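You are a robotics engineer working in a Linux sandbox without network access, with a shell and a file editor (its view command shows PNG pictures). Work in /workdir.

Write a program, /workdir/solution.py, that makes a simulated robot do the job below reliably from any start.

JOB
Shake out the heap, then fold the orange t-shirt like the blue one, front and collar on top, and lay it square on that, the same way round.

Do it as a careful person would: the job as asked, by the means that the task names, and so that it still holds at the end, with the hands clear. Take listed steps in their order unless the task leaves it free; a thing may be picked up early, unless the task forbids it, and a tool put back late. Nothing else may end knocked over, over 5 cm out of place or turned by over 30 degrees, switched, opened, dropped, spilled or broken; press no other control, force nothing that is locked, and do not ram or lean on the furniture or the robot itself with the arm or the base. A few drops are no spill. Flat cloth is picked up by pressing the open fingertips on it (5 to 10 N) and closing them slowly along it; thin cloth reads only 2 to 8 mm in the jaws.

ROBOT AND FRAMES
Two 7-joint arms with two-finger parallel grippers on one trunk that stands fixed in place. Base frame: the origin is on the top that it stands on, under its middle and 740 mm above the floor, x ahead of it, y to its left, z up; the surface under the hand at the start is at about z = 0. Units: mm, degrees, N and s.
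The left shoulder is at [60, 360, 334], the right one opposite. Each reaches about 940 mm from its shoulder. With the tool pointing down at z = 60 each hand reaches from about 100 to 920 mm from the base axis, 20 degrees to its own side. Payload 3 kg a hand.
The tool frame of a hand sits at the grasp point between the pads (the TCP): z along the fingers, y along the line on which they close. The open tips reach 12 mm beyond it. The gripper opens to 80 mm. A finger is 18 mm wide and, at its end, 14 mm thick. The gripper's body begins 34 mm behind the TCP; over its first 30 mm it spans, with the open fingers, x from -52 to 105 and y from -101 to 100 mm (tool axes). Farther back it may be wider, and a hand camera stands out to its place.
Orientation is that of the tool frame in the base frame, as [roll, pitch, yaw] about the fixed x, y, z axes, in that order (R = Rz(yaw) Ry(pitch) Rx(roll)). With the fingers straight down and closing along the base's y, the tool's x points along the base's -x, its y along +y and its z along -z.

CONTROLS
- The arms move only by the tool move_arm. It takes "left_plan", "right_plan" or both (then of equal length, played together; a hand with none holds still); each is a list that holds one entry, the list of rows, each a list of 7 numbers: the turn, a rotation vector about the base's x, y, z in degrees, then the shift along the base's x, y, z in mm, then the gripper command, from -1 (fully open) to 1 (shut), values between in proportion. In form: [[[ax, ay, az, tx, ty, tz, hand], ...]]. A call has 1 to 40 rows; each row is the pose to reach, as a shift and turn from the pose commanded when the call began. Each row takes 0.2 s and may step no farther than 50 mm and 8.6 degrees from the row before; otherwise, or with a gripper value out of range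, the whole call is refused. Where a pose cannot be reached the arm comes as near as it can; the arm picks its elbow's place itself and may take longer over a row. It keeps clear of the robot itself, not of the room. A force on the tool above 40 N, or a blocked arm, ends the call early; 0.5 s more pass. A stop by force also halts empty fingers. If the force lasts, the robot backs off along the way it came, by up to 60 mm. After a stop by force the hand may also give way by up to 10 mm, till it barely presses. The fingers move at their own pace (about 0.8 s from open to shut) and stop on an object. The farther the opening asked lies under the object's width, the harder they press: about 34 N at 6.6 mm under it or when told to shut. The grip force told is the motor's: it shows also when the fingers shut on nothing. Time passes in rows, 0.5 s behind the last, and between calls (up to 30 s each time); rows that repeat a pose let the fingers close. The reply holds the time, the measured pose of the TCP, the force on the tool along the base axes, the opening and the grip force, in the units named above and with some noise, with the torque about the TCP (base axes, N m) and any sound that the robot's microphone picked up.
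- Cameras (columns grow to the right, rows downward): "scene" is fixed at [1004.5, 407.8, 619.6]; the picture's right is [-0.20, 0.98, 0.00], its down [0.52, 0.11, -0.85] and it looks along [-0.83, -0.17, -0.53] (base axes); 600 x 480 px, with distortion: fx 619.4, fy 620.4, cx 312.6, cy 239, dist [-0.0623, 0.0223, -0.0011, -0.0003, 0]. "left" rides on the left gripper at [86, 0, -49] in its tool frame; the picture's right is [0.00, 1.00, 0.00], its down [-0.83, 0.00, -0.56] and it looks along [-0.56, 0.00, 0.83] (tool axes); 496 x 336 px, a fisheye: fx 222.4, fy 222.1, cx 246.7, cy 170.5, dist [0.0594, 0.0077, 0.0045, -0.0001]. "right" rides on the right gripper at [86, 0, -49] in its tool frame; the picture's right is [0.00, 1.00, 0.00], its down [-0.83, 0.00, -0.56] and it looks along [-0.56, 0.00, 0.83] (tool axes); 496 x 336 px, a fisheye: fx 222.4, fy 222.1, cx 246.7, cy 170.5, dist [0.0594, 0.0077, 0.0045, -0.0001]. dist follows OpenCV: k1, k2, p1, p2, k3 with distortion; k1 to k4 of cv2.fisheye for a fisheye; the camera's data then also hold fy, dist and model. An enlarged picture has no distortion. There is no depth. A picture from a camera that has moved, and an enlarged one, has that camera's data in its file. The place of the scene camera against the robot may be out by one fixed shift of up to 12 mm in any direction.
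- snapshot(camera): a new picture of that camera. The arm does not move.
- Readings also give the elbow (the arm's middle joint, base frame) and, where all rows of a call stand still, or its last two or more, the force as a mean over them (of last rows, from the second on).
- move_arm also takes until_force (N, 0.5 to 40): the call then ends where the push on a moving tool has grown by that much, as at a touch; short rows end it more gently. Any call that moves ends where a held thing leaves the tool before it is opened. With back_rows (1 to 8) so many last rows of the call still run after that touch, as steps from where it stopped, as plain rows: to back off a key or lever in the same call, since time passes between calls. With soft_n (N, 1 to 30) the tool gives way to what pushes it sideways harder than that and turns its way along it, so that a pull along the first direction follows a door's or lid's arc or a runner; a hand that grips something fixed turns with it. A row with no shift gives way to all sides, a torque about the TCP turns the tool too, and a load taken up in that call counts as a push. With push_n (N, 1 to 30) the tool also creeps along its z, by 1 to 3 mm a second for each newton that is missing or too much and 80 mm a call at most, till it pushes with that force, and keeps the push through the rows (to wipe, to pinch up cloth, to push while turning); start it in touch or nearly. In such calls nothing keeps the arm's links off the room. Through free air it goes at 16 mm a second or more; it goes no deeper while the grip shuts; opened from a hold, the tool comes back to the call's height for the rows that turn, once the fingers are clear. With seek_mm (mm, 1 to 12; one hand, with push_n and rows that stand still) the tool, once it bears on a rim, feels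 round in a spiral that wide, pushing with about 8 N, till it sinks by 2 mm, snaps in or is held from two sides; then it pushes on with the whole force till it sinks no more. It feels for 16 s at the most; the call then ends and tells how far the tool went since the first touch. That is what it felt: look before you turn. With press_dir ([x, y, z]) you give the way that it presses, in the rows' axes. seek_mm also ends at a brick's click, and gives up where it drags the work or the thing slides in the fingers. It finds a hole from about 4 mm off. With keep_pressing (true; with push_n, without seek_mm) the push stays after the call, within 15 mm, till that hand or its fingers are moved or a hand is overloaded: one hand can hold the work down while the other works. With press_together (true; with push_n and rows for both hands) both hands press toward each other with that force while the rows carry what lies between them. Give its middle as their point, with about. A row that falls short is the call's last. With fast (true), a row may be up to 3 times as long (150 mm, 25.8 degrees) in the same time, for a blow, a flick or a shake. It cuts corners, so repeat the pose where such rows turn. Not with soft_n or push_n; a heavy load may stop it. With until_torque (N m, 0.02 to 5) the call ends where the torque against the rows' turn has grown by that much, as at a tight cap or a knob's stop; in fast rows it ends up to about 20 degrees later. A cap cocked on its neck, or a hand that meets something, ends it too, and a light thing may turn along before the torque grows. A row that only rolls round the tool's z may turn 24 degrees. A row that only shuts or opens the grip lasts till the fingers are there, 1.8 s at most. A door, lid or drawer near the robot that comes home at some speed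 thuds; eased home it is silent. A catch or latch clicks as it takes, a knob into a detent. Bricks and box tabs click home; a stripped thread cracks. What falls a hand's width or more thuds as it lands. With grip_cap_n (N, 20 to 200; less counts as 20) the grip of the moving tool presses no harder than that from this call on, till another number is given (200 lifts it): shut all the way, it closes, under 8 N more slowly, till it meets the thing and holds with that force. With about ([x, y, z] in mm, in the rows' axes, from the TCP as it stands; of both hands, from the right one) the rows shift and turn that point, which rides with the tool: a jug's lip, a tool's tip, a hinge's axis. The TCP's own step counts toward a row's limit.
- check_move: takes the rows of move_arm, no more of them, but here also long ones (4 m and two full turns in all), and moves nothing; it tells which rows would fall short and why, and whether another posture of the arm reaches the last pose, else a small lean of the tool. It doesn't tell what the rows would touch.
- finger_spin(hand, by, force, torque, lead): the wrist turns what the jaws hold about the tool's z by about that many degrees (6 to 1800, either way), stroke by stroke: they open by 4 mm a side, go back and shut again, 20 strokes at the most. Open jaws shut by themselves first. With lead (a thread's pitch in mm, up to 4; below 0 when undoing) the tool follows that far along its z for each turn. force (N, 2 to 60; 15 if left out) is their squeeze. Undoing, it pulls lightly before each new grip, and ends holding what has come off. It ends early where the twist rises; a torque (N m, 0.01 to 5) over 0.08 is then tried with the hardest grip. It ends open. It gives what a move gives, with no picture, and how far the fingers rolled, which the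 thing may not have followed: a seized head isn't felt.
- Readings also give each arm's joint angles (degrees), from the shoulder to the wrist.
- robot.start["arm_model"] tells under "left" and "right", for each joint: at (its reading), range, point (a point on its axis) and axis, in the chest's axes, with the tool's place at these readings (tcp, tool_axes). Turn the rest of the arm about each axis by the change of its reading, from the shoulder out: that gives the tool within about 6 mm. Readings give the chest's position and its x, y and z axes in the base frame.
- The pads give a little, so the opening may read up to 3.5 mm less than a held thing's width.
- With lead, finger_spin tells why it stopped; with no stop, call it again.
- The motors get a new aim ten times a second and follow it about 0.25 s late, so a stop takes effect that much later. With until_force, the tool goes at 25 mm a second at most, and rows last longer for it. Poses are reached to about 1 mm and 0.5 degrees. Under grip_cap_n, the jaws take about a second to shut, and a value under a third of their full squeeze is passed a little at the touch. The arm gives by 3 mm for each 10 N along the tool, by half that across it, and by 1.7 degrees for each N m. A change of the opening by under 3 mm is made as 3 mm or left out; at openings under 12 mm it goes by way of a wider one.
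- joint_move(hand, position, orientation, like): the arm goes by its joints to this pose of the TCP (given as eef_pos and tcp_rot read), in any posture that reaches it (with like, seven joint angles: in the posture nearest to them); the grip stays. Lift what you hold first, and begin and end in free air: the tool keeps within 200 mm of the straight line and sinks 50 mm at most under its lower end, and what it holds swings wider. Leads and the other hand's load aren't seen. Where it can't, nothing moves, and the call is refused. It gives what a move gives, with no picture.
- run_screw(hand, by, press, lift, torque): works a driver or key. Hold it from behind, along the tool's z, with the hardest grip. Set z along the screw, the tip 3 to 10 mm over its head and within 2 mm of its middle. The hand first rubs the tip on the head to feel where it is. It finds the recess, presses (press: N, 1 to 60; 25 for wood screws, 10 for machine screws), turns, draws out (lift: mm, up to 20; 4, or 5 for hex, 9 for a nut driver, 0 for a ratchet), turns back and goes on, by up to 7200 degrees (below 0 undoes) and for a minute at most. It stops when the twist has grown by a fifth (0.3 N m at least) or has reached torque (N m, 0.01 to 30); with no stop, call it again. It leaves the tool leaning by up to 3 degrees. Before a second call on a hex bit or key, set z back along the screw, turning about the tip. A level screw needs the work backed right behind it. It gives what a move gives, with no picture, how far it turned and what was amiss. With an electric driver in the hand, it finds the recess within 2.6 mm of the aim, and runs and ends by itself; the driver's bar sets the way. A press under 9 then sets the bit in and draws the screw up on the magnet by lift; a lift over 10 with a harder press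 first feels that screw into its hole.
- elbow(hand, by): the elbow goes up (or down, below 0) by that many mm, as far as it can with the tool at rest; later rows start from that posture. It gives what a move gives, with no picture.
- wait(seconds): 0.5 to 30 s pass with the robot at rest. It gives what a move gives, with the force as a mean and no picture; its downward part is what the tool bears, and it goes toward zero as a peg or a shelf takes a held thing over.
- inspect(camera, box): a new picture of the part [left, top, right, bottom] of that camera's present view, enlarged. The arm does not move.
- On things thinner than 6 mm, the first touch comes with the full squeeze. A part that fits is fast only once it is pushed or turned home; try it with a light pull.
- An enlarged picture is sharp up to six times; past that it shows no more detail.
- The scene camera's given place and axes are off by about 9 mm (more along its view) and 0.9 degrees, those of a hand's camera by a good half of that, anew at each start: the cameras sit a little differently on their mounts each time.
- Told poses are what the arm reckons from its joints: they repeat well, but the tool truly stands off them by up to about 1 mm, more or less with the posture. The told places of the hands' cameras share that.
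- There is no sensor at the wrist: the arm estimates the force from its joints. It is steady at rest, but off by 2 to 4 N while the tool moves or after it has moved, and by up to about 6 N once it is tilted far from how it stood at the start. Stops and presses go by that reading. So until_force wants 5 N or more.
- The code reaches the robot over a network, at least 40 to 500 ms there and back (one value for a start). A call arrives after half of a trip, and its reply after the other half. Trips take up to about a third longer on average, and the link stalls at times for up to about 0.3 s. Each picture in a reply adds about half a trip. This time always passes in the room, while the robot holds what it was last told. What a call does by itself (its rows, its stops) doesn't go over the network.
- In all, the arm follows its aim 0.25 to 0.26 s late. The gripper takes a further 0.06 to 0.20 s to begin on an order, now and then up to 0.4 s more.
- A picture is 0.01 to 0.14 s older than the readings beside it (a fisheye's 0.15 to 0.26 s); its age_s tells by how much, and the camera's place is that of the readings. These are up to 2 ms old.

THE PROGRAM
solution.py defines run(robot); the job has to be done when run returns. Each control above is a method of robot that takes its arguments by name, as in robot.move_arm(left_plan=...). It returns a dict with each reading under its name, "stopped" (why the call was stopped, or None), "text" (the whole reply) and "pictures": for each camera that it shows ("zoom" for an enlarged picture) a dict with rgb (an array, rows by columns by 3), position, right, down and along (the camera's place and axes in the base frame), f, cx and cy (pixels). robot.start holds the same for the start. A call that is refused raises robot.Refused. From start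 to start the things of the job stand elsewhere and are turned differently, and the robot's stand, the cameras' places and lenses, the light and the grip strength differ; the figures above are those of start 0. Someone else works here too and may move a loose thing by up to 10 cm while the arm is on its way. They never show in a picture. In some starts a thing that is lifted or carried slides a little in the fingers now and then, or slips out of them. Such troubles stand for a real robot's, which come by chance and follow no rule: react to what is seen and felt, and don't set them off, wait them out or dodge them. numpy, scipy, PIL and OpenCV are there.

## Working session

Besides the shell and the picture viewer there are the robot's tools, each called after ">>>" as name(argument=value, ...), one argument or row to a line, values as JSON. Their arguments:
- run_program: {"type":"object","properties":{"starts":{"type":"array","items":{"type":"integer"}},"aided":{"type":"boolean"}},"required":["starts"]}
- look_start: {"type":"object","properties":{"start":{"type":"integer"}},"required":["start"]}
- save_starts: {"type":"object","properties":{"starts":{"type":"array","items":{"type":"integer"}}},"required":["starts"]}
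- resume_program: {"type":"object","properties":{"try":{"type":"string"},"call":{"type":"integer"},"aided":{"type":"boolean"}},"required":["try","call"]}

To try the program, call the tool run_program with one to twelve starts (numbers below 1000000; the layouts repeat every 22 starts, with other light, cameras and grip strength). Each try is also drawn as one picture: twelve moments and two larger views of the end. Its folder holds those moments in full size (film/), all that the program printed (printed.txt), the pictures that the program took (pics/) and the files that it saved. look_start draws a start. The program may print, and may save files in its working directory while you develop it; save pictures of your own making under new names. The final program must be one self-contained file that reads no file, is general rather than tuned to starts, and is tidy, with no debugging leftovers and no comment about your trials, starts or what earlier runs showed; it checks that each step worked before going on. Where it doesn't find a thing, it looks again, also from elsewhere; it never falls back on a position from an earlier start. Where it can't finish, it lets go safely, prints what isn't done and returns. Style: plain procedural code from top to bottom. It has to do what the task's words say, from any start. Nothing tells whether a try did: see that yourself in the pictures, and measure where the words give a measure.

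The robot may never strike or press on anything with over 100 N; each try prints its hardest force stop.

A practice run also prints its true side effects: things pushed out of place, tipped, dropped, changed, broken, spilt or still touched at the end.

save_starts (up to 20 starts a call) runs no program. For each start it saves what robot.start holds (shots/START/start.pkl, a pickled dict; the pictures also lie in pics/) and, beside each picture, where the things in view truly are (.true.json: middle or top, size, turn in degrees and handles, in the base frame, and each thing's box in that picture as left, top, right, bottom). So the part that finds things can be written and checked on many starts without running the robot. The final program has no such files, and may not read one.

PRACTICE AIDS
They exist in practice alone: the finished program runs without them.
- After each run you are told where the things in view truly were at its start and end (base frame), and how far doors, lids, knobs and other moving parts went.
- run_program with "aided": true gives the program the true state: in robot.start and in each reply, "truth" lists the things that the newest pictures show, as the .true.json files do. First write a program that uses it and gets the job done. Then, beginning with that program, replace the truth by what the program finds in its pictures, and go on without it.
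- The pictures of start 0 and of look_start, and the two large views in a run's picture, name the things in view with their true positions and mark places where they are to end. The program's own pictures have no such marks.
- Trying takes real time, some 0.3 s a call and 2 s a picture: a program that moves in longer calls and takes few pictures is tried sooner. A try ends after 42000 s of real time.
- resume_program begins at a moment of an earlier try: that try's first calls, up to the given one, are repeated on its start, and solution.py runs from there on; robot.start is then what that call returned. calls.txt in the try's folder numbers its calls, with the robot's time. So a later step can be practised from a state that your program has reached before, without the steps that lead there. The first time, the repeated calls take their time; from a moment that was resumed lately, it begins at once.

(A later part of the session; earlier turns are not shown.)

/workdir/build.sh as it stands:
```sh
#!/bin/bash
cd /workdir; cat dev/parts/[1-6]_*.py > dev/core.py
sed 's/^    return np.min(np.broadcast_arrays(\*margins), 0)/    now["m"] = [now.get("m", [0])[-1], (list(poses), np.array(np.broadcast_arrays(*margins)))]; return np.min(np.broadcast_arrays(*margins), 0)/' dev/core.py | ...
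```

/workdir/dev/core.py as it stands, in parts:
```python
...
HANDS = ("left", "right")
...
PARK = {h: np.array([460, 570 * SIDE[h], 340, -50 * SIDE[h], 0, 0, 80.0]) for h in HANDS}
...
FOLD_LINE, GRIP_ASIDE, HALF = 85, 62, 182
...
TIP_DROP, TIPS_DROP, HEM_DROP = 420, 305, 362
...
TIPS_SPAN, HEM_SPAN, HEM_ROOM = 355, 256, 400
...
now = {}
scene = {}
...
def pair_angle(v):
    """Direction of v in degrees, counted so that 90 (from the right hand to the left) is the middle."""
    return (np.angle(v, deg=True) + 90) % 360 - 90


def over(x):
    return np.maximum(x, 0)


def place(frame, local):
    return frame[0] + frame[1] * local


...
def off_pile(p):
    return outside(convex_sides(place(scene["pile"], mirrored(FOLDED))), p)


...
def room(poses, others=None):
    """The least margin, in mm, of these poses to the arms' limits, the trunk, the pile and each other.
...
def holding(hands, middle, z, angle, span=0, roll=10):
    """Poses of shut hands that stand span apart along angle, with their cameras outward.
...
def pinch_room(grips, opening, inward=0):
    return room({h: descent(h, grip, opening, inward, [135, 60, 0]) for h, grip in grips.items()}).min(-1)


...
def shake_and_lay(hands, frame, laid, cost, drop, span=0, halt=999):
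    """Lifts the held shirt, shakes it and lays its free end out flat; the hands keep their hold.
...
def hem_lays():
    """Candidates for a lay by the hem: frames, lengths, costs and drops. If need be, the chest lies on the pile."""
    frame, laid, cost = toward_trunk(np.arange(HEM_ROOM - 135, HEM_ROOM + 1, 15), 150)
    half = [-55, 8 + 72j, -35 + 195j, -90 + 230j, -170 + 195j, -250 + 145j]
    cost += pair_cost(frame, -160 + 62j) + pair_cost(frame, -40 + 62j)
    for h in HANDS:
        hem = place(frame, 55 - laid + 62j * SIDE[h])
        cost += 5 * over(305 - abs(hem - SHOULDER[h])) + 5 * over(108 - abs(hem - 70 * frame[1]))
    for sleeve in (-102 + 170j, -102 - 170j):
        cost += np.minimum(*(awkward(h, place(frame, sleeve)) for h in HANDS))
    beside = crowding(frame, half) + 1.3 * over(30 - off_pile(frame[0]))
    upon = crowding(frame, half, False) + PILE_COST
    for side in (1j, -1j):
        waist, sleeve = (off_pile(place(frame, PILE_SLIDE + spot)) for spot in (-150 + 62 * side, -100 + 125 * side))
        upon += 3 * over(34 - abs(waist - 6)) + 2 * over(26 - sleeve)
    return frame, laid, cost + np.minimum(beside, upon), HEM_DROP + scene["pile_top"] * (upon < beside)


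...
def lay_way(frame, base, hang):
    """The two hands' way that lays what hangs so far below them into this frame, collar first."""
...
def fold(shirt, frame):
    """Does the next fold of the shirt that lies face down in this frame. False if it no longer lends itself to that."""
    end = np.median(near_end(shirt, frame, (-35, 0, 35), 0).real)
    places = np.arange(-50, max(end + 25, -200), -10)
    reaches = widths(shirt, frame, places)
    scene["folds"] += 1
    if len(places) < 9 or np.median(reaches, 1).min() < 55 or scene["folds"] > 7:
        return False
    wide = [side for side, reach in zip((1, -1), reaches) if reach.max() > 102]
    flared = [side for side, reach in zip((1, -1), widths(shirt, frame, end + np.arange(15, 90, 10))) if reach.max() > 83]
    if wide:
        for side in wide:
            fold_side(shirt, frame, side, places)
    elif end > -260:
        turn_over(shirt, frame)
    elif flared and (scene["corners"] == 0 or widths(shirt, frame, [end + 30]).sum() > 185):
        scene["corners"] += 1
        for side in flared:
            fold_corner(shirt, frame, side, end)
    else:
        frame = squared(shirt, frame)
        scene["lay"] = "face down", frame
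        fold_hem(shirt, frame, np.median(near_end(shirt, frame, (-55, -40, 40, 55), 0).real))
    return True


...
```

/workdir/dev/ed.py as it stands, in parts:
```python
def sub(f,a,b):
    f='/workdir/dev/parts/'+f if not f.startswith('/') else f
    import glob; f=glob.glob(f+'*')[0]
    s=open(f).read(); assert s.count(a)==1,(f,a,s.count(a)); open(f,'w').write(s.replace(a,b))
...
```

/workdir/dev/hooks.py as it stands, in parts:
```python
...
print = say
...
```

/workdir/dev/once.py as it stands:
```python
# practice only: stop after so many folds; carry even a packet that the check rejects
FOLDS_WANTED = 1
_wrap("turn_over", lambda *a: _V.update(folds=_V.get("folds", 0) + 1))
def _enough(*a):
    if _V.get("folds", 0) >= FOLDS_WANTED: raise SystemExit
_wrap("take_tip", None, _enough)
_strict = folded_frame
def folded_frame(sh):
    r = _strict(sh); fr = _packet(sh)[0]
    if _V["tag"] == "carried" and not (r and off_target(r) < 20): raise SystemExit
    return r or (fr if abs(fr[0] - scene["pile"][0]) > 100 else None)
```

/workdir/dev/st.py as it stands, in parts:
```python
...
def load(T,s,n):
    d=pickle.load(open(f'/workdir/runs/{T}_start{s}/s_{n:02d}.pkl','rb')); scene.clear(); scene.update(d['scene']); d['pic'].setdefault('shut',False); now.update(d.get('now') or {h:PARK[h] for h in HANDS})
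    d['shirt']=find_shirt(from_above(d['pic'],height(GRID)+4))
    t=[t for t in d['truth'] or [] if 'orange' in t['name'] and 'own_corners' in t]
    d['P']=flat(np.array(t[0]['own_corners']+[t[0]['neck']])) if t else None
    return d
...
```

```bash
cd /workdir && cat dev/ed.py && cat > /tmp/e.py <<'EOF'
exec(open('/workdir/dev/ed.py').read())
sub('5_','''    return frame, laid, cost + np.minimum(beside, upon), HEM_DROP + scene["pile_top"] * (upon < beside)
''','''    cost += np.minimum(beside, upon)
    best = np.argsort(cost)[:1600]
    frame, laid, cost, upon = (frame[0][best], frame[1][best]), laid[best], cost[best], (upon < beside)[best]
    hem = holding(HANDS, place(frame, 60 - np.minimum(laid, 385)), 0, pair_angle(1j * frame[1]), 2 * GRIP_ASIDE + 8)
    return frame, laid, cost + 5 * over(5 - pinch_room(hem, 28, frame[1])), HEM_DROP + scene["pile_top"] * upon
''')
sub('6_','reach.max() > 83]','reach.max() > 86]')
EOF
python3 /tmp/e.py && ./build.sh && cat > dev/t7.py <<'EOF'
# hem-lay choice per layout
exec(open('/workdir/dev/st.py').read())
import time
SC=pickle.load(open('/workdir/dev/scenes_all.pkl','rb'))
now.update({h:PARK[h].copy() for h in HANDS})
lift=go=check_hold=travel=lambda *a,**k: None
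K=[]; ch=cheapest
cheapest=lambda c,m: K.append(ch(c,m)) or K[-1]
for L in sorted(SC):
  scene.update({k:v for k,v in SC[L].items()})
  for PILE_COST in map(float,sys.argv[1:]):
    t=time.time()
    frame,laid,cost,drop=hem_lays()
    try: fr,l=shake_and_lay(HANDS,frame,laid,cost,drop,HEM_SPAN,220); k=K[-1]
    except RuntimeError as e: print(L,e); continue
    t=time.time()-t
    hem=[pinch_room(holding(HANDS,place(fr,i-min(l-15,370)),0,pair_angle(1j*fr[1]),132),28,fr[1]).round() for i in (30,45,60)]
    waist=[]
    for s in (-165,-150,-135): waist.append(f"{pinch_room(holding(HANDS,place(fr,s),0,pair_angle(1j*fr[1]),124),30,fr[1]):.0f}")
    print(L,'pile',np.round(scene['pile'][0]),round(np.angle(scene['pile'][1],deg=True)),'neck',np.round(fr[0]),round(np.angle(fr[1],deg=True)),'laid',laid[k],'end',np.round(place(fr,-laid[k])),'cost',round(cost[k]),'ON' if drop[k]>HEM_DROP else '','off',off_pile(place(fr,np.array([0,-128+62j,-128-62j,-78+125j,-78-125j]))).round(),'hem',*hem,'waist',*waist,'flip',room(lay_way(scene['pile'],41,150)).min().round(),f'{t:.1f}s')
EOF
python3 dev/t7.py 70
```

```text
def sub(f,a,b):
    f='/workdir/dev/parts/'+f if not f.startswith('/') else f
    import glob; f=glob.glob(f+'*')[0]
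    s=open(f).read(); assert s.count(a)==1,(f,a,s.count(a)); open(f,'w').write(s.replace(a,b))
def between(f,a,b,new):
    import glob; f=glob.glob('/workdir/dev/parts/'+f+'*')[0]
    s=open(f).read(); assert s.count(a)==1,(a,s.count(a)); i=s.index(a); j=s.index(b,i+1) if b else len(s); open(f,'w').write(s[:i]+new+s[j:])
1342 dev/core.py
0 pile (534-1j) -134 neck (636-65j) -30 laid 400 end (290+135j) cost 92 ON off [ 38. -37. -28.  34.  34.] hem 7.0 7.0 9.0 waist 21 21 21 flip 23.0 0.6s
1 pile (186-559j) 148 neck (487-10j) 30 laid 280 end (245-150j) cost 146  off [542. 452. 399. 524. 418.] hem 3.0 8.0 10.0 waist 5 6 9 flip -109.0 0.5s
2 pile (313-495j) 133 neck (676-46j) 15 laid 400 end (290-150j) cost 14  off [487. 398. 345. 471. 363.] hem 27.0 27.0 26.0 waist 23 20 18 flip -128.0 0.5s
3 pile (393+16j) -119 neck (405+0j) 0 laid 295 end (110+0j) cost 252 ON off [-63.  42.  37.  33.  61.] hem -2.0 9.0 16.0 waist 8 8 8 flip 5.0 0.5s
4 pile (626+109j) -140 neck (510-15j) 0 laid 385 end (125-15j) cost 74  off [ 75. 146. 213.  92. 215.] hem 0.0 10.0 12.0 waist 28 31 32 flip 26.0 0.5s
5 pile (513-10j) -142 neck (510+0j) 0 laid 400 end (110+0j) cost 137 ON off [-71.  53.  41.  76.  41.] hem 9.0 16.0 16.0 waist 28 32 34 flip 36.0 0.5s
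6 pile (512-5j) -124 neck (621-65j) -30 laid 400 end (275+135j) cost 87 ON off [ 44. -29. -35.  41.  27.] hem 10.0 10.0 9.0 waist 22 23 23 flip 9.0 0.5s
7 pile (431+0j) -137 neck (546-80j) -30 laid 400 end (200+120j) cost 118 ON off [ 58. -43. -27.  34.  48.] hem -33.0 7.0 10.0 waist 22 24 25 flip 36.0 0.5s
8 pile (543+169j) -129 neck (435+0j) 0 laid 325 end (110+0j) cost 142  off [105. 154. 234.  90. 251.] hem -2.0 9.0 16.0 waist 8 8 8 flip 36.0 0.6s
9 pile (420+41j) -153 neck (524-35j) -30 laid 340 end (230+135j) cost 167 ON off [ 37. -50. -26.  28.  40.] hem -16.0 7.0 10.0 waist -291 20 24 flip 60.0 0.5s
10 pile (581+296j) -96 neck (675-45j) 0 laid 400 end (275-45j) cost 4  off [240. 187. 311. 120. 369.] hem 27.0 27.0 28.0 waist 21 18 15 flip -110.0 0.5s
11 pile (602+98j) -129 neck (600+108j) 23 laid 400 end (230-45j) cost 88 ON off [-72.  39.  42.  74.  35.] hem 16.0 16.0 21.0 waist 31 30 30 flip 23.0 0.5s
12 pile (415+56j) -127 neck (529-10j) -23 laid 340 end (215+120j) cost 202 ON off [ 51. -50. -17.  25.  51.] hem -12.0 13.0 20.0 waist -291 31 36 flip 19.0 0.6s
14 pile (488-22j) -135 neck (600-78j) -23 laid 400 end (230+75j) cost 91 ON off [ 39. -43. -27.  30.  40.] hem 21.0 20.0 20.0 waist 39 39 36 flip 23.0 0.5s
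15 pile (463+74j) -138 neck (561+31j) -23 laid 310 end (275+150j) cost 178 ON off [ 18. -34. -28.  32.  28.] hem 15.0 18.0 17.0 waist -296 -294 25 flip 48.0 0.5s
17 pile (365-537j) 136 neck (600-138j) -23 laid 400 end (230+15j) cost 16  off [364. 372. 267. 446. 218.] hem 19.0 25.0 27.0 waist 24 23 23 flip -165.0 0.5s
19 pile (525-6j) -131 neck (525-15j) 0 laid 400 end (125-15j) cost 129 ON off [-75.  48.  43.  56.  58.] hem 10.0 12.0 14.0 waist 31 32 34 flip 18.0 0.6s
```

```bash
cd /workdir && cat dev/dryf.py && timeout 500 python3 dev/dryf.py 052,053,054 hem,sleeve,half,corner 2>&1 | tail -40
```

```text
# dry run of fold decisions on saved looks: dryf.py <tries> <steps>
exec(open('/workdir/dev/st.py').read())
import traceback,time
LOG=[]
def go(ways,*a,**k):
    for h,w in ways.items(): now[h]=np.array(w,ndmin=2)[-1]
def pinch(grips,o,inward=0,least=0): LOG.append(' '.join(f'{h[0]}{g[:4].round().astype(int).tolist()}' for h,g in grips.items())+f' room {pinch_room(grips,o,inward):.0f}')
let_go=check_hold=lift=follow_pile=lambda *a,**k: None
snap=lambda h: []
for T,s,n,st,rest in looks(sys.argv[1].split(','),sys.argv[2].split(',')):
    d=load(T,s,n); sh=d['shirt']; LOG.clear(); now.update({h:PARK[h].copy() for h in HANDS}); t=time.time()
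    if sh is None: continue
    try:
        if st=='hem':
            fr=top_of(sh,d['last'])[0]; now.update({h:PARK[h].copy() for h in HANDS}); scene.update(lay=('face down',fr))
        scene['folds']=scene['corners']=0; LOG.append(str(fold(sh,scene['lay'][1])))
    except RuntimeError as e: LOG.append('!! '+str(e))
    print(T,s,n,st,' | '.join(LOG),f'{time.time()-t:.1f}s')
052 1144 6 hem l[469, 134, 22, -2] room 27 | l[461, -132, 22, -2] room 27 | True 0.2s
052 1144 7 sleeve l[276, 87, 22, -2] room 27 | True 0.0s
052 1145 6 hem r[509, -86, 22, 155] room 27 | r[357, -368, 22, 155] room 27 | True 0.3s
052 1145 7 sleeve r[268, -38, 22, 155] room 27 | True 0.0s
052 1146 6 hem l[615, 45, 22, -31] room 27 | l[454, -248, 22, -31] room 27 | True 0.3s
052 1146 7 sleeve r[269, -80, 22, 149] room 27 | True 0.0s
052 1147 5 hem l[336, 150, 22, 0] room 27 | l[334, -117, 22, 0] room 27 | True 0.3s
052 1147 10 hem l[330, 157, 22, -179] room 27 | l[326, -117, 22, -179] room 27 | True 0.2s
052 1147 11 sleeve r[130, 117, 22, 1] room 22 | r[192, -75, 22, 181] room 27 | True 0.1s
052 1148 6 hem l[415, 154, 22, -2] room 27 | l[402, -215, 22, -2] room 27 | True 0.3s
052 1148 7 sleeve l[184, 64, 22, -182] room 27 | True 0.0s
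052 1149 6 hem l[494, 145, 22, -4] room 27 | l[412, -132, 22, -4] room 27 | True 0.2s
052 1149 7 sleeve l[245, 112, 22, -4] room 27 | l[245, -67, 22, -4] room 27 | True 0.1s
052 1149 14 hem l[451, 139, 22, -9] room 27 | l[458, -149, 22, -9] room 27 | True 0.2s
052 1149 15 sleeve l[275, 104, 22, -9] room 27 | l[252, -72, 22, -9] room 27 | True 0.1s
052 1151 7 hem l[404, 170, 22, -179] room 27 | l[390, -162, 22, -179] room 27 | True 0.3s
052 1151 8 sleeve l[207, 88, 22, -179] room 27 | True 0.0s
052 1152 6 hem l[396, 135, 22, -3] room 27 | l[322, -159, 22, -3] room 27 | True 0.3s
052 1152 7 sleeve l[161, 106, 22, -183] room 13 | l[160, -97, 22, -183] room 7 | True 0.1s
052 1153 6 hem l[429, 166, 22, -28] room 27 | l[327, -112, 22, -28] room 27 | True 0.3s
052 1153 7 sleeve l[342, 173, 22, -28] room 27 | True 0.1s
052 1156 6 hem l[349, 184, 22, -175] room 27 | l[361, -76, 22, -175] room 27 | True 0.2s
052 1156 7 sleeve r[113, 87, 22, 5] room 2 | r[173, -73, 22, 185] room 27 | True 0.1s
052 1158 6 hem l[430, 154, 22, -2] room 27 | l[447, -153, 22, -2] room 27 | True 0.3s
052 1158 7 sleeve r[244, -128, 22, 178] room 29 | True 0.0s
052 1161 6 hem l[494, 157, 22, -154] room 27 | l[590, -154, 22, -154] room 27 | True 0.3s
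052 1161 7 sleeve r[324, -17, 22, 26] room 27 | r[395, -205, 22, 26] room 27 | True 0.1s
053 1132 3 half l[652, 120, 22, -1] room 27 | l[649, -175, 22, -181] room 33 | True 0.4s
054 1132 2 half l[558, 19, 22, -92] r[554, -105, 22, 88] room 12 | True 0.1s
```

```bash
cd /workdir && ./build.sh dev/once.py && cp -r dev/parts dev/parts_f1
```

```text
1342 dev/core.py
```

>>> run_program(
  starts=[1166,1167,1168,1169,1170,1171,1173,1174,1175,1178,1180,1183],
  aided=true,
)

```text
start 1166: the program ran to its end; ended at 312 s after 148 calls; force stops 0; side effects: none; picture: runs/059_start1166/film.png
truly, at the start (base frame, mm): orange t-shirt middle [400.0, 246.0, 33.0], its own corners (two of the hem, then the upper outer ends) [[334.0, 166.0, 3.0], [413.0, 207.0, 1.0], [496.0, 218.0, 4.0], [322.0, 308.0, 1.0]], the middle of its top edge [459.0, 328.0, 11.0], 23% lying open; folded blue t-shirt middle [537.0, -4.0, 30.0], turned 136.0 degrees; folded yellow t-shirt middle [536.0, -12.0, 10.0], turned 133.0 degrees
truly, at the end (base frame, mm): orange t-shirt middle [491.0, -44.0, 48.0], its own corners (two of the hem, then the upper outer ends) [[513.0, -148.0, 3.0], [414.0, -15.0, 11.0], [429.0, -41.0, 49.0], [475.0, -114.0, 12.0]], the middle of its top edge [426.0, -96.0, 2.0], 32% lying open; folded blue t-shirt middle [537.0, -4.0, 30.0], turned 136.0 degrees

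start 1167: the program ran to its end; ended at 330 s after 153 calls; force stops 0; side effects: none; picture: runs/059_start1167/film.png
truly, at the start (base frame, mm): orange t-shirt middle [390.0, -398.0, 33.0], its own corners (two of the hem, then the upper outer ends) [[303.0, -340.0, 3.0], [352.0, -414.0, 1.0], [372.0, -496.0, 4.0], [444.0, -313.0, 1.0]], the middle of its top edge [478.0, -447.0, 11.0], 23% lying open; folded blue t-shirt middle [181.0, -566.0, 30.0], turned 58.0 degrees; folded yellow t-shirt middle [171.0, -570.0, 10.0], turned 56.0 degrees
truly, at the end (base frame, mm): orange t-shirt middle [174.0, -557.0, 61.0], its own corners (two of the hem, then the upper outer ends) [[181.0, -561.0, 42.0], [127.0, -555.0, 43.0], [148.0, -517.0, 42.0], [63.0, -520.0, 39.0]], the middle of its top edge [94.0, -512.0, 41.0], 27% lying open; folded blue t-shirt middle [181.0, -566.0, 30.0], turned 58.0 degrees

start 1168: the program ran to its end; ended at 359 s after 159 calls; force stops 0; side effects: none; picture: runs/059_start1168/film.png
truly, at the start (base frame, mm): orange t-shirt middle [556.0, -365.0, 33.0], its own corners (two of the hem, then the upper outer ends) [[458.0, -330.0, 3.0], [523.0, -391.0, 1.0], [562.0, -465.0, 4.0], [587.0, -270.0, 1.0]], the middle of its top edge [653.0, -393.0, 11.0], 23% lying open; folded blue t-shirt middle [311.0, -499.0, 30.0], turned 44.0 degrees; folded yellow t-shirt middle [303.0, -498.0, 10.0], turned 41.0 degrees
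truly, at the end (base frame, mm): orange t-shirt middle [297.0, -490.0, 59.0], its own corners (two of the hem, then the upper outer ends) [[233.0, -467.0, 42.0], [236.0, -422.0, 39.0], [246.0, -437.0, 72.0], [211.0, -466.0, 65.0]], the middle of its top edge [250.0, -424.0, 81.0], 25% lying open; folded blue t-shirt middle [311.0, -499.0, 30.0], turned 44.0 degrees

start 1169: the program ran to its end; ended at 450 s after 207 calls; force stops 0; side effects: toddler tee is still touched; picture: runs/059_start1169/film.png
truly, at the start (base frame, mm): orange t-shirt middle [188.0, 156.0, 33.0], its own corners (two of the hem, then the upper outer ends) [[152.0, 58.0, 3.0], [213.0, 123.0, 1.0], [288.0, 161.0, 4.0], [93.0, 189.0, 1.0]], the middle of its top edge [216.0, 253.0, 11.0], 23% lying open; folded blue t-shirt middle [394.0, 12.0, 30.0], turned 151.0 degrees; folded yellow t-shirt middle [398.0, 2.0, 10.0], turned 148.0 degrees
truly, at the end (base frame, mm): orange t-shirt middle [309.0, 192.0, 20.0], its own corners (two of the hem, then the upper outer ends) [[302.0, 114.0, 4.0], [222.0, 159.0, 1.0], [273.0, 141.0, 38.0], [351.0, 126.0, 24.0]], the middle of its top edge [340.0, 242.0, 44.0], 26% lying open; folded blue t-shirt middle [394.0, 12.0, 30.0], turned 151.0 degrees; folded yellow t-shirt middle [398.0, 2.0, 10.0], turned 148.0 degrees

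start 1170: the program ran to its end; ended at 330 s after 150 calls; force stops 0; side effects: none; picture: runs/059_start1170/film.png
truly, at the start (base frame, mm): orange t-shirt middle [446.0, 289.0, 33.0], its own corners (two of the hem, then the upper outer ends) [[402.0, 195.0, 3.0], [469.0, 254.0, 1.0], [546.0, 286.0, 4.0], [354.0, 329.0, 1.0]], the middle of its top edge [483.0, 383.0, 11.0], 23% lying open; folded blue t-shirt middle [629.0, 104.0, 30.0], turned 130.0 degrees; folded yellow t-shirt middle [628.0, 97.0, 10.0], turned 128.0 degrees
truly, at the end (base frame, mm): orange t-shirt middle [591.0, 66.0, 48.0], its own corners (two of the hem, then the upper outer ends) [[575.0, -18.0, 6.0], [514.0, 76.0, 11.0], [525.0, 37.0, 44.0], [567.0, 26.0, 58.0]], the middle of its top edge [536.0, 6.0, 18.0], 31% lying open; folded blue t-shirt middle [635.0, 103.0, 30.0], turned 129.0 degrees

start 1171: the program ran to its end; ended at 427 s after 200 calls; force stops 0; side effects: toddler tee is still touched; picture: runs/059_start1171/film.png
truly, at the start (base frame, mm): orange t-shirt middle [339.0, 199.0, 33.0], its own corners (two of the hem, then the upper outer ends) [[306.0, 101.0, 3.0], [365.0, 168.0, 1.0], [438.0, 208.0, 4.0], [243.0, 228.0, 1.0]], the middle of its top edge [363.0, 297.0, 11.0], 23% lying open; folded blue t-shirt middle [514.0, -11.0, 30.0], turned 128.0 degrees; folded yellow t-shirt middle [514.0, -18.0, 10.0], turned 126.0 degrees
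truly, at the end (base frame, mm): orange t-shirt middle [369.0, 114.0, 18.0], its own corners (two of the hem, then the upper outer ends) [[374.0, 195.0, 13.0], [308.0, 130.0, 43.0], [347.0, -37.0, 8.0], [263.0, 120.0, 9.0]], the middle of its top edge [311.0, -4.0, 17.0], 29% lying open; folded yellow t-shirt middle [532.0, -23.0, 10.0], turned 132.0 degrees; folded blue t-shirt middle [542.0, -16.0, 30.0], turned 139.0 degrees

start 1173: the program ran to its end; ended at 281 s after 137 calls; force stops 0; side effects: none; picture: runs/059_start1173/film.png
truly, at the start (base frame, mm): orange t-shirt middle [332.0, 256.0, 33.0], its own corners (two of the hem, then the upper outer ends) [[314.0, 153.0, 3.0], [362.0, 228.0, 1.0], [429.0, 279.0, 4.0], [232.0, 271.0, 1.0]], the middle of its top edge [342.0, 357.0, 11.0], 23% lying open; folded blue t-shirt middle [431.0, -3.0, 30.0], turned 133.0 degrees; folded yellow t-shirt middle [431.0, -10.0, 10.0], turned 131.0 degrees
truly, at the end (base frame, mm): orange t-shirt middle [398.0, -36.0, 45.0], its own corners (two of the hem, then the upper outer ends) [[436.0, -121.0, 5.0], [320.0, -11.0, 18.0], [343.0, -59.0, 35.0], [427.0, -135.0, 5.0]], the middle of its top edge [318.0, -80.0, 2.0], 36% lying open; folded blue t-shirt middle [432.0, -2.0, 30.0], turned 134.0 degrees

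start 1174: the program ran to its end; ended at 439 s after 216 calls; force stops 0; side effects: toddler tee is still touched; picture: runs/059_start1174/film.png
truly, at the start (base frame, mm): orange t-shirt middle [370.0, 369.0, 33.0], its own corners (two of the hem, then the upper outer ends) [[306.0, 287.0, 3.0], [384.0, 330.0, 1.0], [466.0, 344.0, 4.0], [289.0, 429.0, 1.0]], the middle of its top edge [426.0, 453.0, 11.0], 23% lying open; folded blue t-shirt middle [547.0, 166.0, 30.0], turned 141.0 degrees; folded yellow t-shirt middle [549.0, 157.0, 10.0], turned 138.0 degrees
truly, at the end (base frame, mm): orange t-shirt middle [391.0, 137.0, 177.0], its own corners (two of the hem, then the upper outer ends) [[403.0, 168.0, 409.0], [396.0, 201.0, 177.0], [364.0, 57.0, 1.0], [373.0, 192.0, 124.0]], the middle of its top edge [439.0, 120.0, 49.0], 13% lying open; folded blue t-shirt middle [547.0, 166.0, 30.0], turned 141.0 degrees; folded yellow t-shirt middle [549.0, 157.0, 10.0], turned 138.0 degrees

start 1175: the program ran to its end; ended at 358 s after 154 calls; force stops 0; side effects: none; picture: runs/059_start1175/film.png
truly, at the start (base frame, mm): orange t-shirt middle [316.0, 286.0, 33.0], its own corners (two of the hem, then the upper outer ends) [[266.0, 194.0, 3.0], [336.0, 249.0, 1.0], [415.0, 276.0, 4.0], [227.0, 332.0, 1.0]], the middle of its top edge [358.0, 378.0, 11.0], 23% lying open; folded blue t-shirt middle [419.0, 40.0, 30.0], turned 118.0 degrees; folded yellow t-shirt middle [419.0, 36.0, 10.0], turned 115.0 degrees
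truly, at the end (base frame, mm): orange t-shirt middle [346.0, -57.0, 52.0], its own corners (two of the hem, then the upper outer ends) [[329.0, -105.0, 55.0], [268.0, -76.0, 44.0], [291.0, -64.0, 71.0], [299.0, -96.0, 53.0]], the middle of its top edge [280.0, -129.0, 2.0], 31% lying open; folded blue t-shirt middle [364.0, -39.0, 30.0], turned 133.0 degrees

start 1178: the program ran to its end; ended at 323 s after 151 calls; force stops 0; side effects: none; picture: runs/059_start1178/film.png
truly, at the start (base frame, mm): orange t-shirt middle [284.0, 293.0, 33.0], its own corners (two of the hem, then the upper outer ends) [[216.0, 214.0, 3.0], [296.0, 253.0, 1.0], [380.0, 263.0, 4.0], [207.0, 356.0, 1.0]], the middle of its top edge [345.0, 374.0, 11.0], 23% lying open; folded blue t-shirt middle [415.0, 55.0, 30.0], turned 143.0 degrees; folded yellow t-shirt middle [418.0, 45.0, 10.0], turned 140.0 degrees
truly, at the end (base frame, mm): orange t-shirt middle [361.0, 22.0, 44.0], its own corners (two of the hem, then the upper outer ends) [[437.0, -36.0, 51.0], [302.0, 16.0, 22.0], [268.0, 0.0, 3.0], [327.0, -17.0, 25.0]], the middle of its top edge [309.0, -68.0, 2.0], 35% lying open; folded blue t-shirt middle [416.0, 55.0, 30.0], turned 142.0 degrees

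start 1180: the program ran to its end; ended at 568 s after 276 calls; force stops 0; side effects: none; picture: runs/059_start1180/film.png
truly, at the start (base frame, mm): orange t-shirt middle [321.0, 176.0, 33.0], its own corners (two of the hem, then the upper outer ends) [[246.0, 104.0, 3.0], [329.0, 135.0, 1.0], [413.0, 136.0, 4.0], [250.0, 247.0, 1.0]], the middle of its top edge [389.0, 250.0, 11.0], 23% lying open; folded blue t-shirt middle [488.0, -26.0, 30.0], turned 135.0 degrees; folded yellow t-shirt middle [488.0, -34.0, 10.0], turned 133.0 degrees
truly, at the end (base frame, mm): orange t-shirt middle [450.0, -66.0, 44.0], its own corners (two of the hem, then the upper outer ends) [[485.0, -165.0, 7.0], [374.0, -31.0, 44.0], [391.0, -91.0, 11.0], [436.0, -128.0, 1.0]], the middle of its top edge [384.0, -147.0, 2.0], 34% lying open; folded blue t-shirt middle [489.0, -26.0, 30.0], turned 135.0 degrees; folded yellow t-shirt middle [488.0, -34.0, 10.0], turned 133.0 degrees

start 1183: the program ran to its end; ended at 329 s after 153 calls; force stops 0; side effects: none; picture: runs/059_start1183/film.png
truly, at the start (base frame, mm): orange t-shirt middle [537.0, -342.0, 33.0], its own corners (two of the hem, then the upper outer ends) [[450.0, -286.0, 3.0], [499.0, -360.0, 1.0], [520.0, -441.0, 4.0], [590.0, -257.0, 1.0]], the middle of its top edge [625.0, -392.0, 11.0], 23% lying open; folded blue t-shirt middle [362.0, -539.0, 30.0], turned 47.0 degrees; folded yellow t-shirt middle [354.0, -538.0, 10.0], turned 44.0 degrees
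truly, at the end (base frame, mm): orange t-shirt middle [365.0, -534.0, 57.0], its own corners (two of the hem, then the upper outer ends) [[259.0, -473.0, 40.0], [322.0, -461.0, 72.0], [347.0, -528.0, 73.0], [339.0, -495.0, 58.0]], the middle of its top edge [331.0, -463.0, 83.0], 24% lying open; folded blue t-shirt middle [362.0, -539.0, 30.0], turned 47.0 degrees
```

```bash
cd /workdir && cat fold.py brief.sh && for s in 1166 1167 1168 1169 1170 1171; do echo "== $s"; grep -E "^L|broken|folded|true|NOROOM|time limit|Trace|Error" runs/059_start$s/log.txt | sed -E 's/real=[0-9]+ //; s/whole True held \[\]//' | cut -c1-200; done
```

```text
# fold.py <try> [starts] : per start: hem lay, after sleeves, hang, mid, done(z zoom)
from lib0 import *
import sys,glob,re,os
T=sys.argv[1]; S=sys.argv[2].split(',') if len(sys.argv)>2 and sys.argv[2] else None; N=int(sys.argv[3]) if len(sys.argv)>3 else 270
ims=[]
def tile(f,tag,crop=0):
    o=np.zeros((N,N,3),'u1')
    if f and os.path.exists(f):
        i=np.array(Image.open(f).convert('RGB'))
        if crop: i=i[crop:-crop,crop:-crop]
        k=N/max(i.shape[:2]); i=cv2.resize(i,None,fx=k,fy=k,interpolation=cv2.INTER_AREA if k<1 else cv2.INTER_CUBIC); o[:i.shape[0],:i.shape[1]]=i[:N,:N]
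    ims.append(cv2.putText(o,tag,(3,14),0,.5,(255,255,0),1))
for d in sorted(glob.glob(f'runs/{T}_*')):
    s=d.split('start')[-1]
    if S and s not in S: continue
    L=[(int(a),b) for a,b in re.findall(r'^L(\d+) .*step=(\w+)',open(d+'/log.txt').read(),re.M)]
    for j,(n,st) in enumerate(L):
        if st=='folded' and L[j-1][1]!='folded':
            h=max(m for m,t in L[:j] if t=='hem') if any(t=='hem' for m,t in L[:j]) else 1
            k=sum(1 for i in range(j) if L[i][1]=='folded' and L[i-1][1]!='folded')
            tile(f'{d}/v_{h:02d}.png',f'{s} L{h}',40); tile(f'{d}/v_{n-1:02d}.png',f'L{n-1}',40)
            for w in ('hang','mid'):
                x=sorted(glob.glob(f'{d}/x_*{w}.png')); tile(x[k] if len(x)>k else None,w)
            tile(f'{d}/z_{n:02d}.png',f'L{n}')
grid(ims,5)
#!/bin/bash
cd /workdir; date
for d in runs/$1_*; do s=${d##*start}; echo "== $s (L$((s%22))): $(grep -o 'step=[a-zX]*' $d/log.txt | cut -c6- | tr '\n' ' ') $(grep ^end $d/log.txt)"; grep -E 'broken|Error|Not done|lies folded|letting|  folded|widths' $d/log.txt | cut -c1-150 | uniq -c | sed 's/^ *1 //' | head -${2:-8}; done
== 1166
L1 t=30 c=19 step=start mid (396,243) area 27 print 1125 
L2 t=55 c=29 step=line mid (328,85) area 37 print 1538 whole False held ['left']
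L3 t=75 c=39 step=held area 31 print 0 [[[-152, -148, 149], [-81, -15, 8], [-152, 123, 136], [2, -89, 1], [-50, 137, 2], [-121, 24, 44]]]
L4 t=99 c=51 step=held area 33 print 0 [[[1, -98, 2], [-22, 174, 2], [-151, 123, 136], [-151, -141, 143], [-84, 23, 20], [-122, 26, 48]]]
L5 t=112 c=58 step=tips mid (280,24) area 59 print 0 
L6 t=155 c=74 step=hem mid (478,30) area 105 print 0 
L7 t=194 c=91 step=sleeve mid (487,50) area 66 print 281 
L8 t=212 c=100 step=sleeve mid (487,40) area 59 print 0 
L9 t=243 c=115 step=corner mid (497,30) area 54 print 0 
L10 t=274 c=128 step=half mid (581,-15) area 28 print 0 
L11 t=310 c=147 step=folded mid (496,-38) area 34 print 4606 
   folded NO size (187,212) fill 0.85 jut [9, 8, 2, 4] at (46,2)@-6 56
   true [[[116, 85, 3], [89, -79, 11], [97, -50, 49], [118, 34, 12], [139, -14, 2], [56, -3, 48]]] [([[-46, -73, 56], [126, -116, 29], [146, 96, 21], [-30, 67, 52]], 73.0, 0.32)] [([537.0, -4.0, 30.0]
time limit
== 1167
L1 t=32 c=19 step=start mid (385,-393) area 28 print 938 
L2 t=59 c=29 step=line mid (306,-76) area 35 print 0 whole False held ['right']
L3 t=78 c=39 step=held area 23 print 6 [[[-94, 46, 20], [-170, 145, 141], [-29, 99, 1], [-153, -125, 145], [-71, -121, 2], [-136, -8, 55]]]
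L4 t=106 c=51 step=held area 31 print 0 [[[-25, -170, 5], [-12, 109, 4], [-153, 143, 147], [-152, -124, 145], [-121, -17, 6], [-134, -25, 49]]]
L5 t=120 c=58 step=tips mid (224,-26) area 60 print 0 
L6 t=161 c=74 step=hem mid (367,-77) area 96 print 0 
L7 t=199 c=91 step=sleeve mid (361,-82) area 62 print 0 
L8 t=230 c=106 step=corner mid (370,-73) area 53 print 0 
L9 t=261 c=119 step=half mid (436,-39) area 29 print 0 
L10 t=298 c=138 step=folded mid (361,-74) area 38 print 4112 
   folded NO size (204,223) fill 0.83 jut [8, 17, 4, 12] at (105,-504)@0 504
   true [[[-34, -5, 2], [15, -34, 2], [32, -14, 14], [53, 37, 1], [98, -29, 4], [-12, -1, 18]]] [([[-87, 63, 22], [-96, -81, 12], [74, -103, 10], [66, 107, 20]], 50.0, 0.32)] [] (185,-564)@148
L11 t=328 c=152 step=carried mid (175,-559) area 30 print 456 
   folded NO size (176,218) fill 0.78 jut [11, 7, 17, 11] at (13,-1)@70 153
   true [[[5, 0, 42], [54, 23, 43], [56, -20, 42], [127, 27, 39], [105, 4, 41], [13, 0, 61]]] [([[-84, -35, 56], [95, -79, 65], [126, 38, 31], [-57, 91, 53]], 99.0, 0.27)] [([181.0, -566.0, 30.0], 58.
time limit
== 1168
L1 t=33 c=19 step=start mid (549,-364) area 28 print 825 
L2 t=60 c=29 step=line mid (304,-75) area 38 print 0 whole False held ['right']
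L3 t=82 c=39 step=held area 28 print 0 [[[-87, 44, 21], [-138, 160, 118], [-1, 94, 1], [-150, -124, 145], [-58, -123, 2], [-126, -9, 49]]]
L4 t=112 c=51 step=held area 34 print 0 [[[-17, -171, 2], [-3, 118, 8], [-149, 142, 141], [-150, -123, 145], [-86, -11, 11], [-123, -19, 47]]]
L5 t=127 c=58 step=tips mid (365,-21) area 62 print 0 
L6 t=169 c=74 step=hem mid (435,-60) area 117 print 0 
L7 t=214 c=94 step=sleeve mid (429,-65) area 64 print 0 
L8 t=252 c=111 step=corner mid (439,-70) area 58 print 0 
L9 t=284 c=124 step=half mid (562,-127) area 34 print 569 
L10 t=324 c=143 step=folded mid (434,13) area 34 print 4606 
   folded NO size (193,217) fill 0.82 jut [10, 13, 2, 12] at (285,-436)@42 521
   true [[[29, 105, 2], [59, -95, 9], [49, 13, 21], [63, 31, 14], [89, -9, 9], [-1, -2, 19]]] [([[-82, 75, 14], [-87, -77, 11], [70, -108, 34], [59, 96, 44]], 53.0, 0.29)] [([311.0, -499.0, 30.0], 44.
L11 t=357 c=158 step=carried mid (293,-487) area 28 print 2256 
   folded NO size (175,208) fill 0.77 jut [6, 3, 11, 32] at (27,-9)@24 70
   true [[[80, 33, 42], [110, -1, 39], [92, 2, 72], [96, 48, 65], [99, -10, 81], [19, 3, 59]]] [([[-80, -36, 57], [76, -104, 63], [96, 48, 65], [-57, 66, 51]], 91.0, 0.25)] [([311.0, -499.0, 30.0], 44
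time limit
== 1169
L1 t=31 c=19 step=start mid (185,151) area 28 print 1012 
L2 t=57 c=29 step=line mid (245,109) area 33 print 0 whole False held ['left']
L3 t=83 c=40 step=held area 27 print 0 [[[-140, -139, 159], [-85, -27, 13], [-143, 129, 151], [2, -97, 1], [-49, 130, 2], [-119, 16, 58]]]
L4 t=110 c=52 step=held area 27 print 0 [[[-10, -98, 4], [-34, 174, 2], [-143, 128, 150], [-140, -140, 160], [-83, 25, 17], [-126, 24, 55]]]
L5 t=123 c=59 step=tips mid (143,26) area 54 print 0 
L6 t=165 c=76 step=hem mid (252,8) area 96 print 0 
L7 t=207 c=93 step=sleeve mid (243,-17) area 63 print 0 
L8 t=229 c=103 step=sleeve mid (246,-7) area 57 print 0 
step broken off: the shirt's side is out of reach
L9 t=233 c=107 step=sleeveX mid (246,-7) area 57 print 0 
step broken off: the shirt's side is out of reach
L10 t=236 c=110 step=sleeveX mid (246,-7) area 57 print 0 
step broken off: the shirt's side is out of reach
L11 t=238 c=113 step=sleeveX mid (246,-7) area 57 print 0 
L12 t=268 c=124 step=line mid (247,100) area 40 print 0 whole False held ['left']
L13 t=286 c=134 step=held area 9 print 0 [[[-140, -137, 163], [-92, -55, 1], [-94, 93, 98], [-14, 21, 2], [-129, 145, 116], [-124, 25, 64]]]
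L14 t=307 c=146 step=held area 35 print 2231 [[[-139, -138, 164], [-61, -175, 10], [9, 29, 1], [-130, 148, 138], [-70, 168, 9], [-89, 12, 54]]]
L15 t=330 c=158 step=held area 10 print 0 [[[-139, -137, 163], [-41, -90, 6], [-154, 150, 21], [-117, 22, 1], [-158, 142, 120], [-129, 20, 58]]]
L16 t=357 c=170 step=held area 20 print 0 [[[-56, -129, 2], [-141, -145, 161], [-106, 122, 29], [-74, 157, 10], [-166, 146, 126], [-117, 29, 53]]]
L17 t=370 c=177 step=tips mid (128,5) area 50 print 1925 
L18 t=396 c=187 step=line mid (246,139) area 35 print 2444 whole False held ['left']
L19 t=431 c=200 step=line mid (272,159) area 23 print 0 whole False held ['left']
time limit
== 1170
L1 t=30 c=19 step=start mid (443,285) area 28 print 831 
L2 t=59 c=29 step=line mid (333,77) area 34 print 344 whole False held ['left']
L3 t=82 c=39 step=held area 31 print 0 [[[-151, -148, 145], [-92, -25, 26], [-149, 119, 137], [5, -87, 1], [-46, 141, 2], [-121, 26, 45]]]
L4 t=108 c=51 step=held area 32 print 0 [[[-11, -115, 6], [-26, 176, 8], [-148, 119, 137], [-149, -142, 141], [-91, 19, 14], [-128, 24, 50]]]
L5 t=121 c=58 step=tips mid (364,24) area 60 print 0 
L6 t=161 c=74 step=hem mid (328,29) area 110 print 0 
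L7 t=201 c=91 step=sleeve mid (317,38) area 69 print 0 
L8 t=238 c=108 step=corner mid (325,32) area 62 print 0 
L9 t=257 c=117 step=sleeve mid (325,30) area 61 print 0 
L10 t=290 c=130 step=half mid (430,51) area 31 print 81 
L11 t=328 c=149 step=folded mid (598,72) area 33 print 3462 
   folded NO size (175,210) fill 0.89 jut [4, 4, 2, 5] at (42,4)@0 42
   true [[[118, 58, 6], [105, -53, 11], [122, -16, 44], [96, 19, 58], [133, 15, 18], [52, 4, 48]]] [([[-32, -77, 53], [132, -101, 32], [111, 113, 30], [-40, 81, 50]], 70.0, 0.31)] [([635.0, 103.0, 30.
time limit
== 1171
L1 t=28 c=19 step=start mid (336,195) area 27 print 631 
L2 t=51 c=29 step=line mid (332,81) area 33 print 0 whole False held ['left']
L3 t=79 c=39 step=held area 31 print 0 [[[-155, -153, 151], [-75, -10, 17], [-153, 121, 136], [10, -94, 1], [-48, 134, 3], [-121, 22, 43]]]
L4 t=104 c=51 step=held area 32 print 0 [[[-3, -98, 2], [-31, 181, 3], [-152, 121, 135], [-151, -137, 147], [-87, 26, 10], [-126, 27, 46]]]
L5 t=115 c=58 step=tips mid (260,27) area 58 print 0 
L6 t=154 c=74 step=hem mid (334,-5) area 106 print 0 
L7 t=189 c=91 step=sleeve mid (328,-0) area 68 print 0 
L8 t=228 c=108 step=corner mid (339,-6) area 61 print 0 
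L9 t=256 c=121 step=half mid (444,-10) area 31 print 0 
L10 t=280 c=132 step=sleeve mid (444,-31) area 31 print 0 
L11 t=297 c=141 step=sleeve mid (444,-4) area 30 print 0 
step broken off: the left hand holds no cloth
L12 t=333 c=160 step=sleeveX mid (443,-27) area 29 print 0 
L13 t=349 c=169 step=sleeve mid (439,-8) area 29 print 0 
L14 t=377 c=180 step=line mid (326,147) area 26 print 0 whole False held ['left']
L15 t=411 c=193 step=line mid (363,99) area 31 print 0 whole False held ['left']
time limit
```

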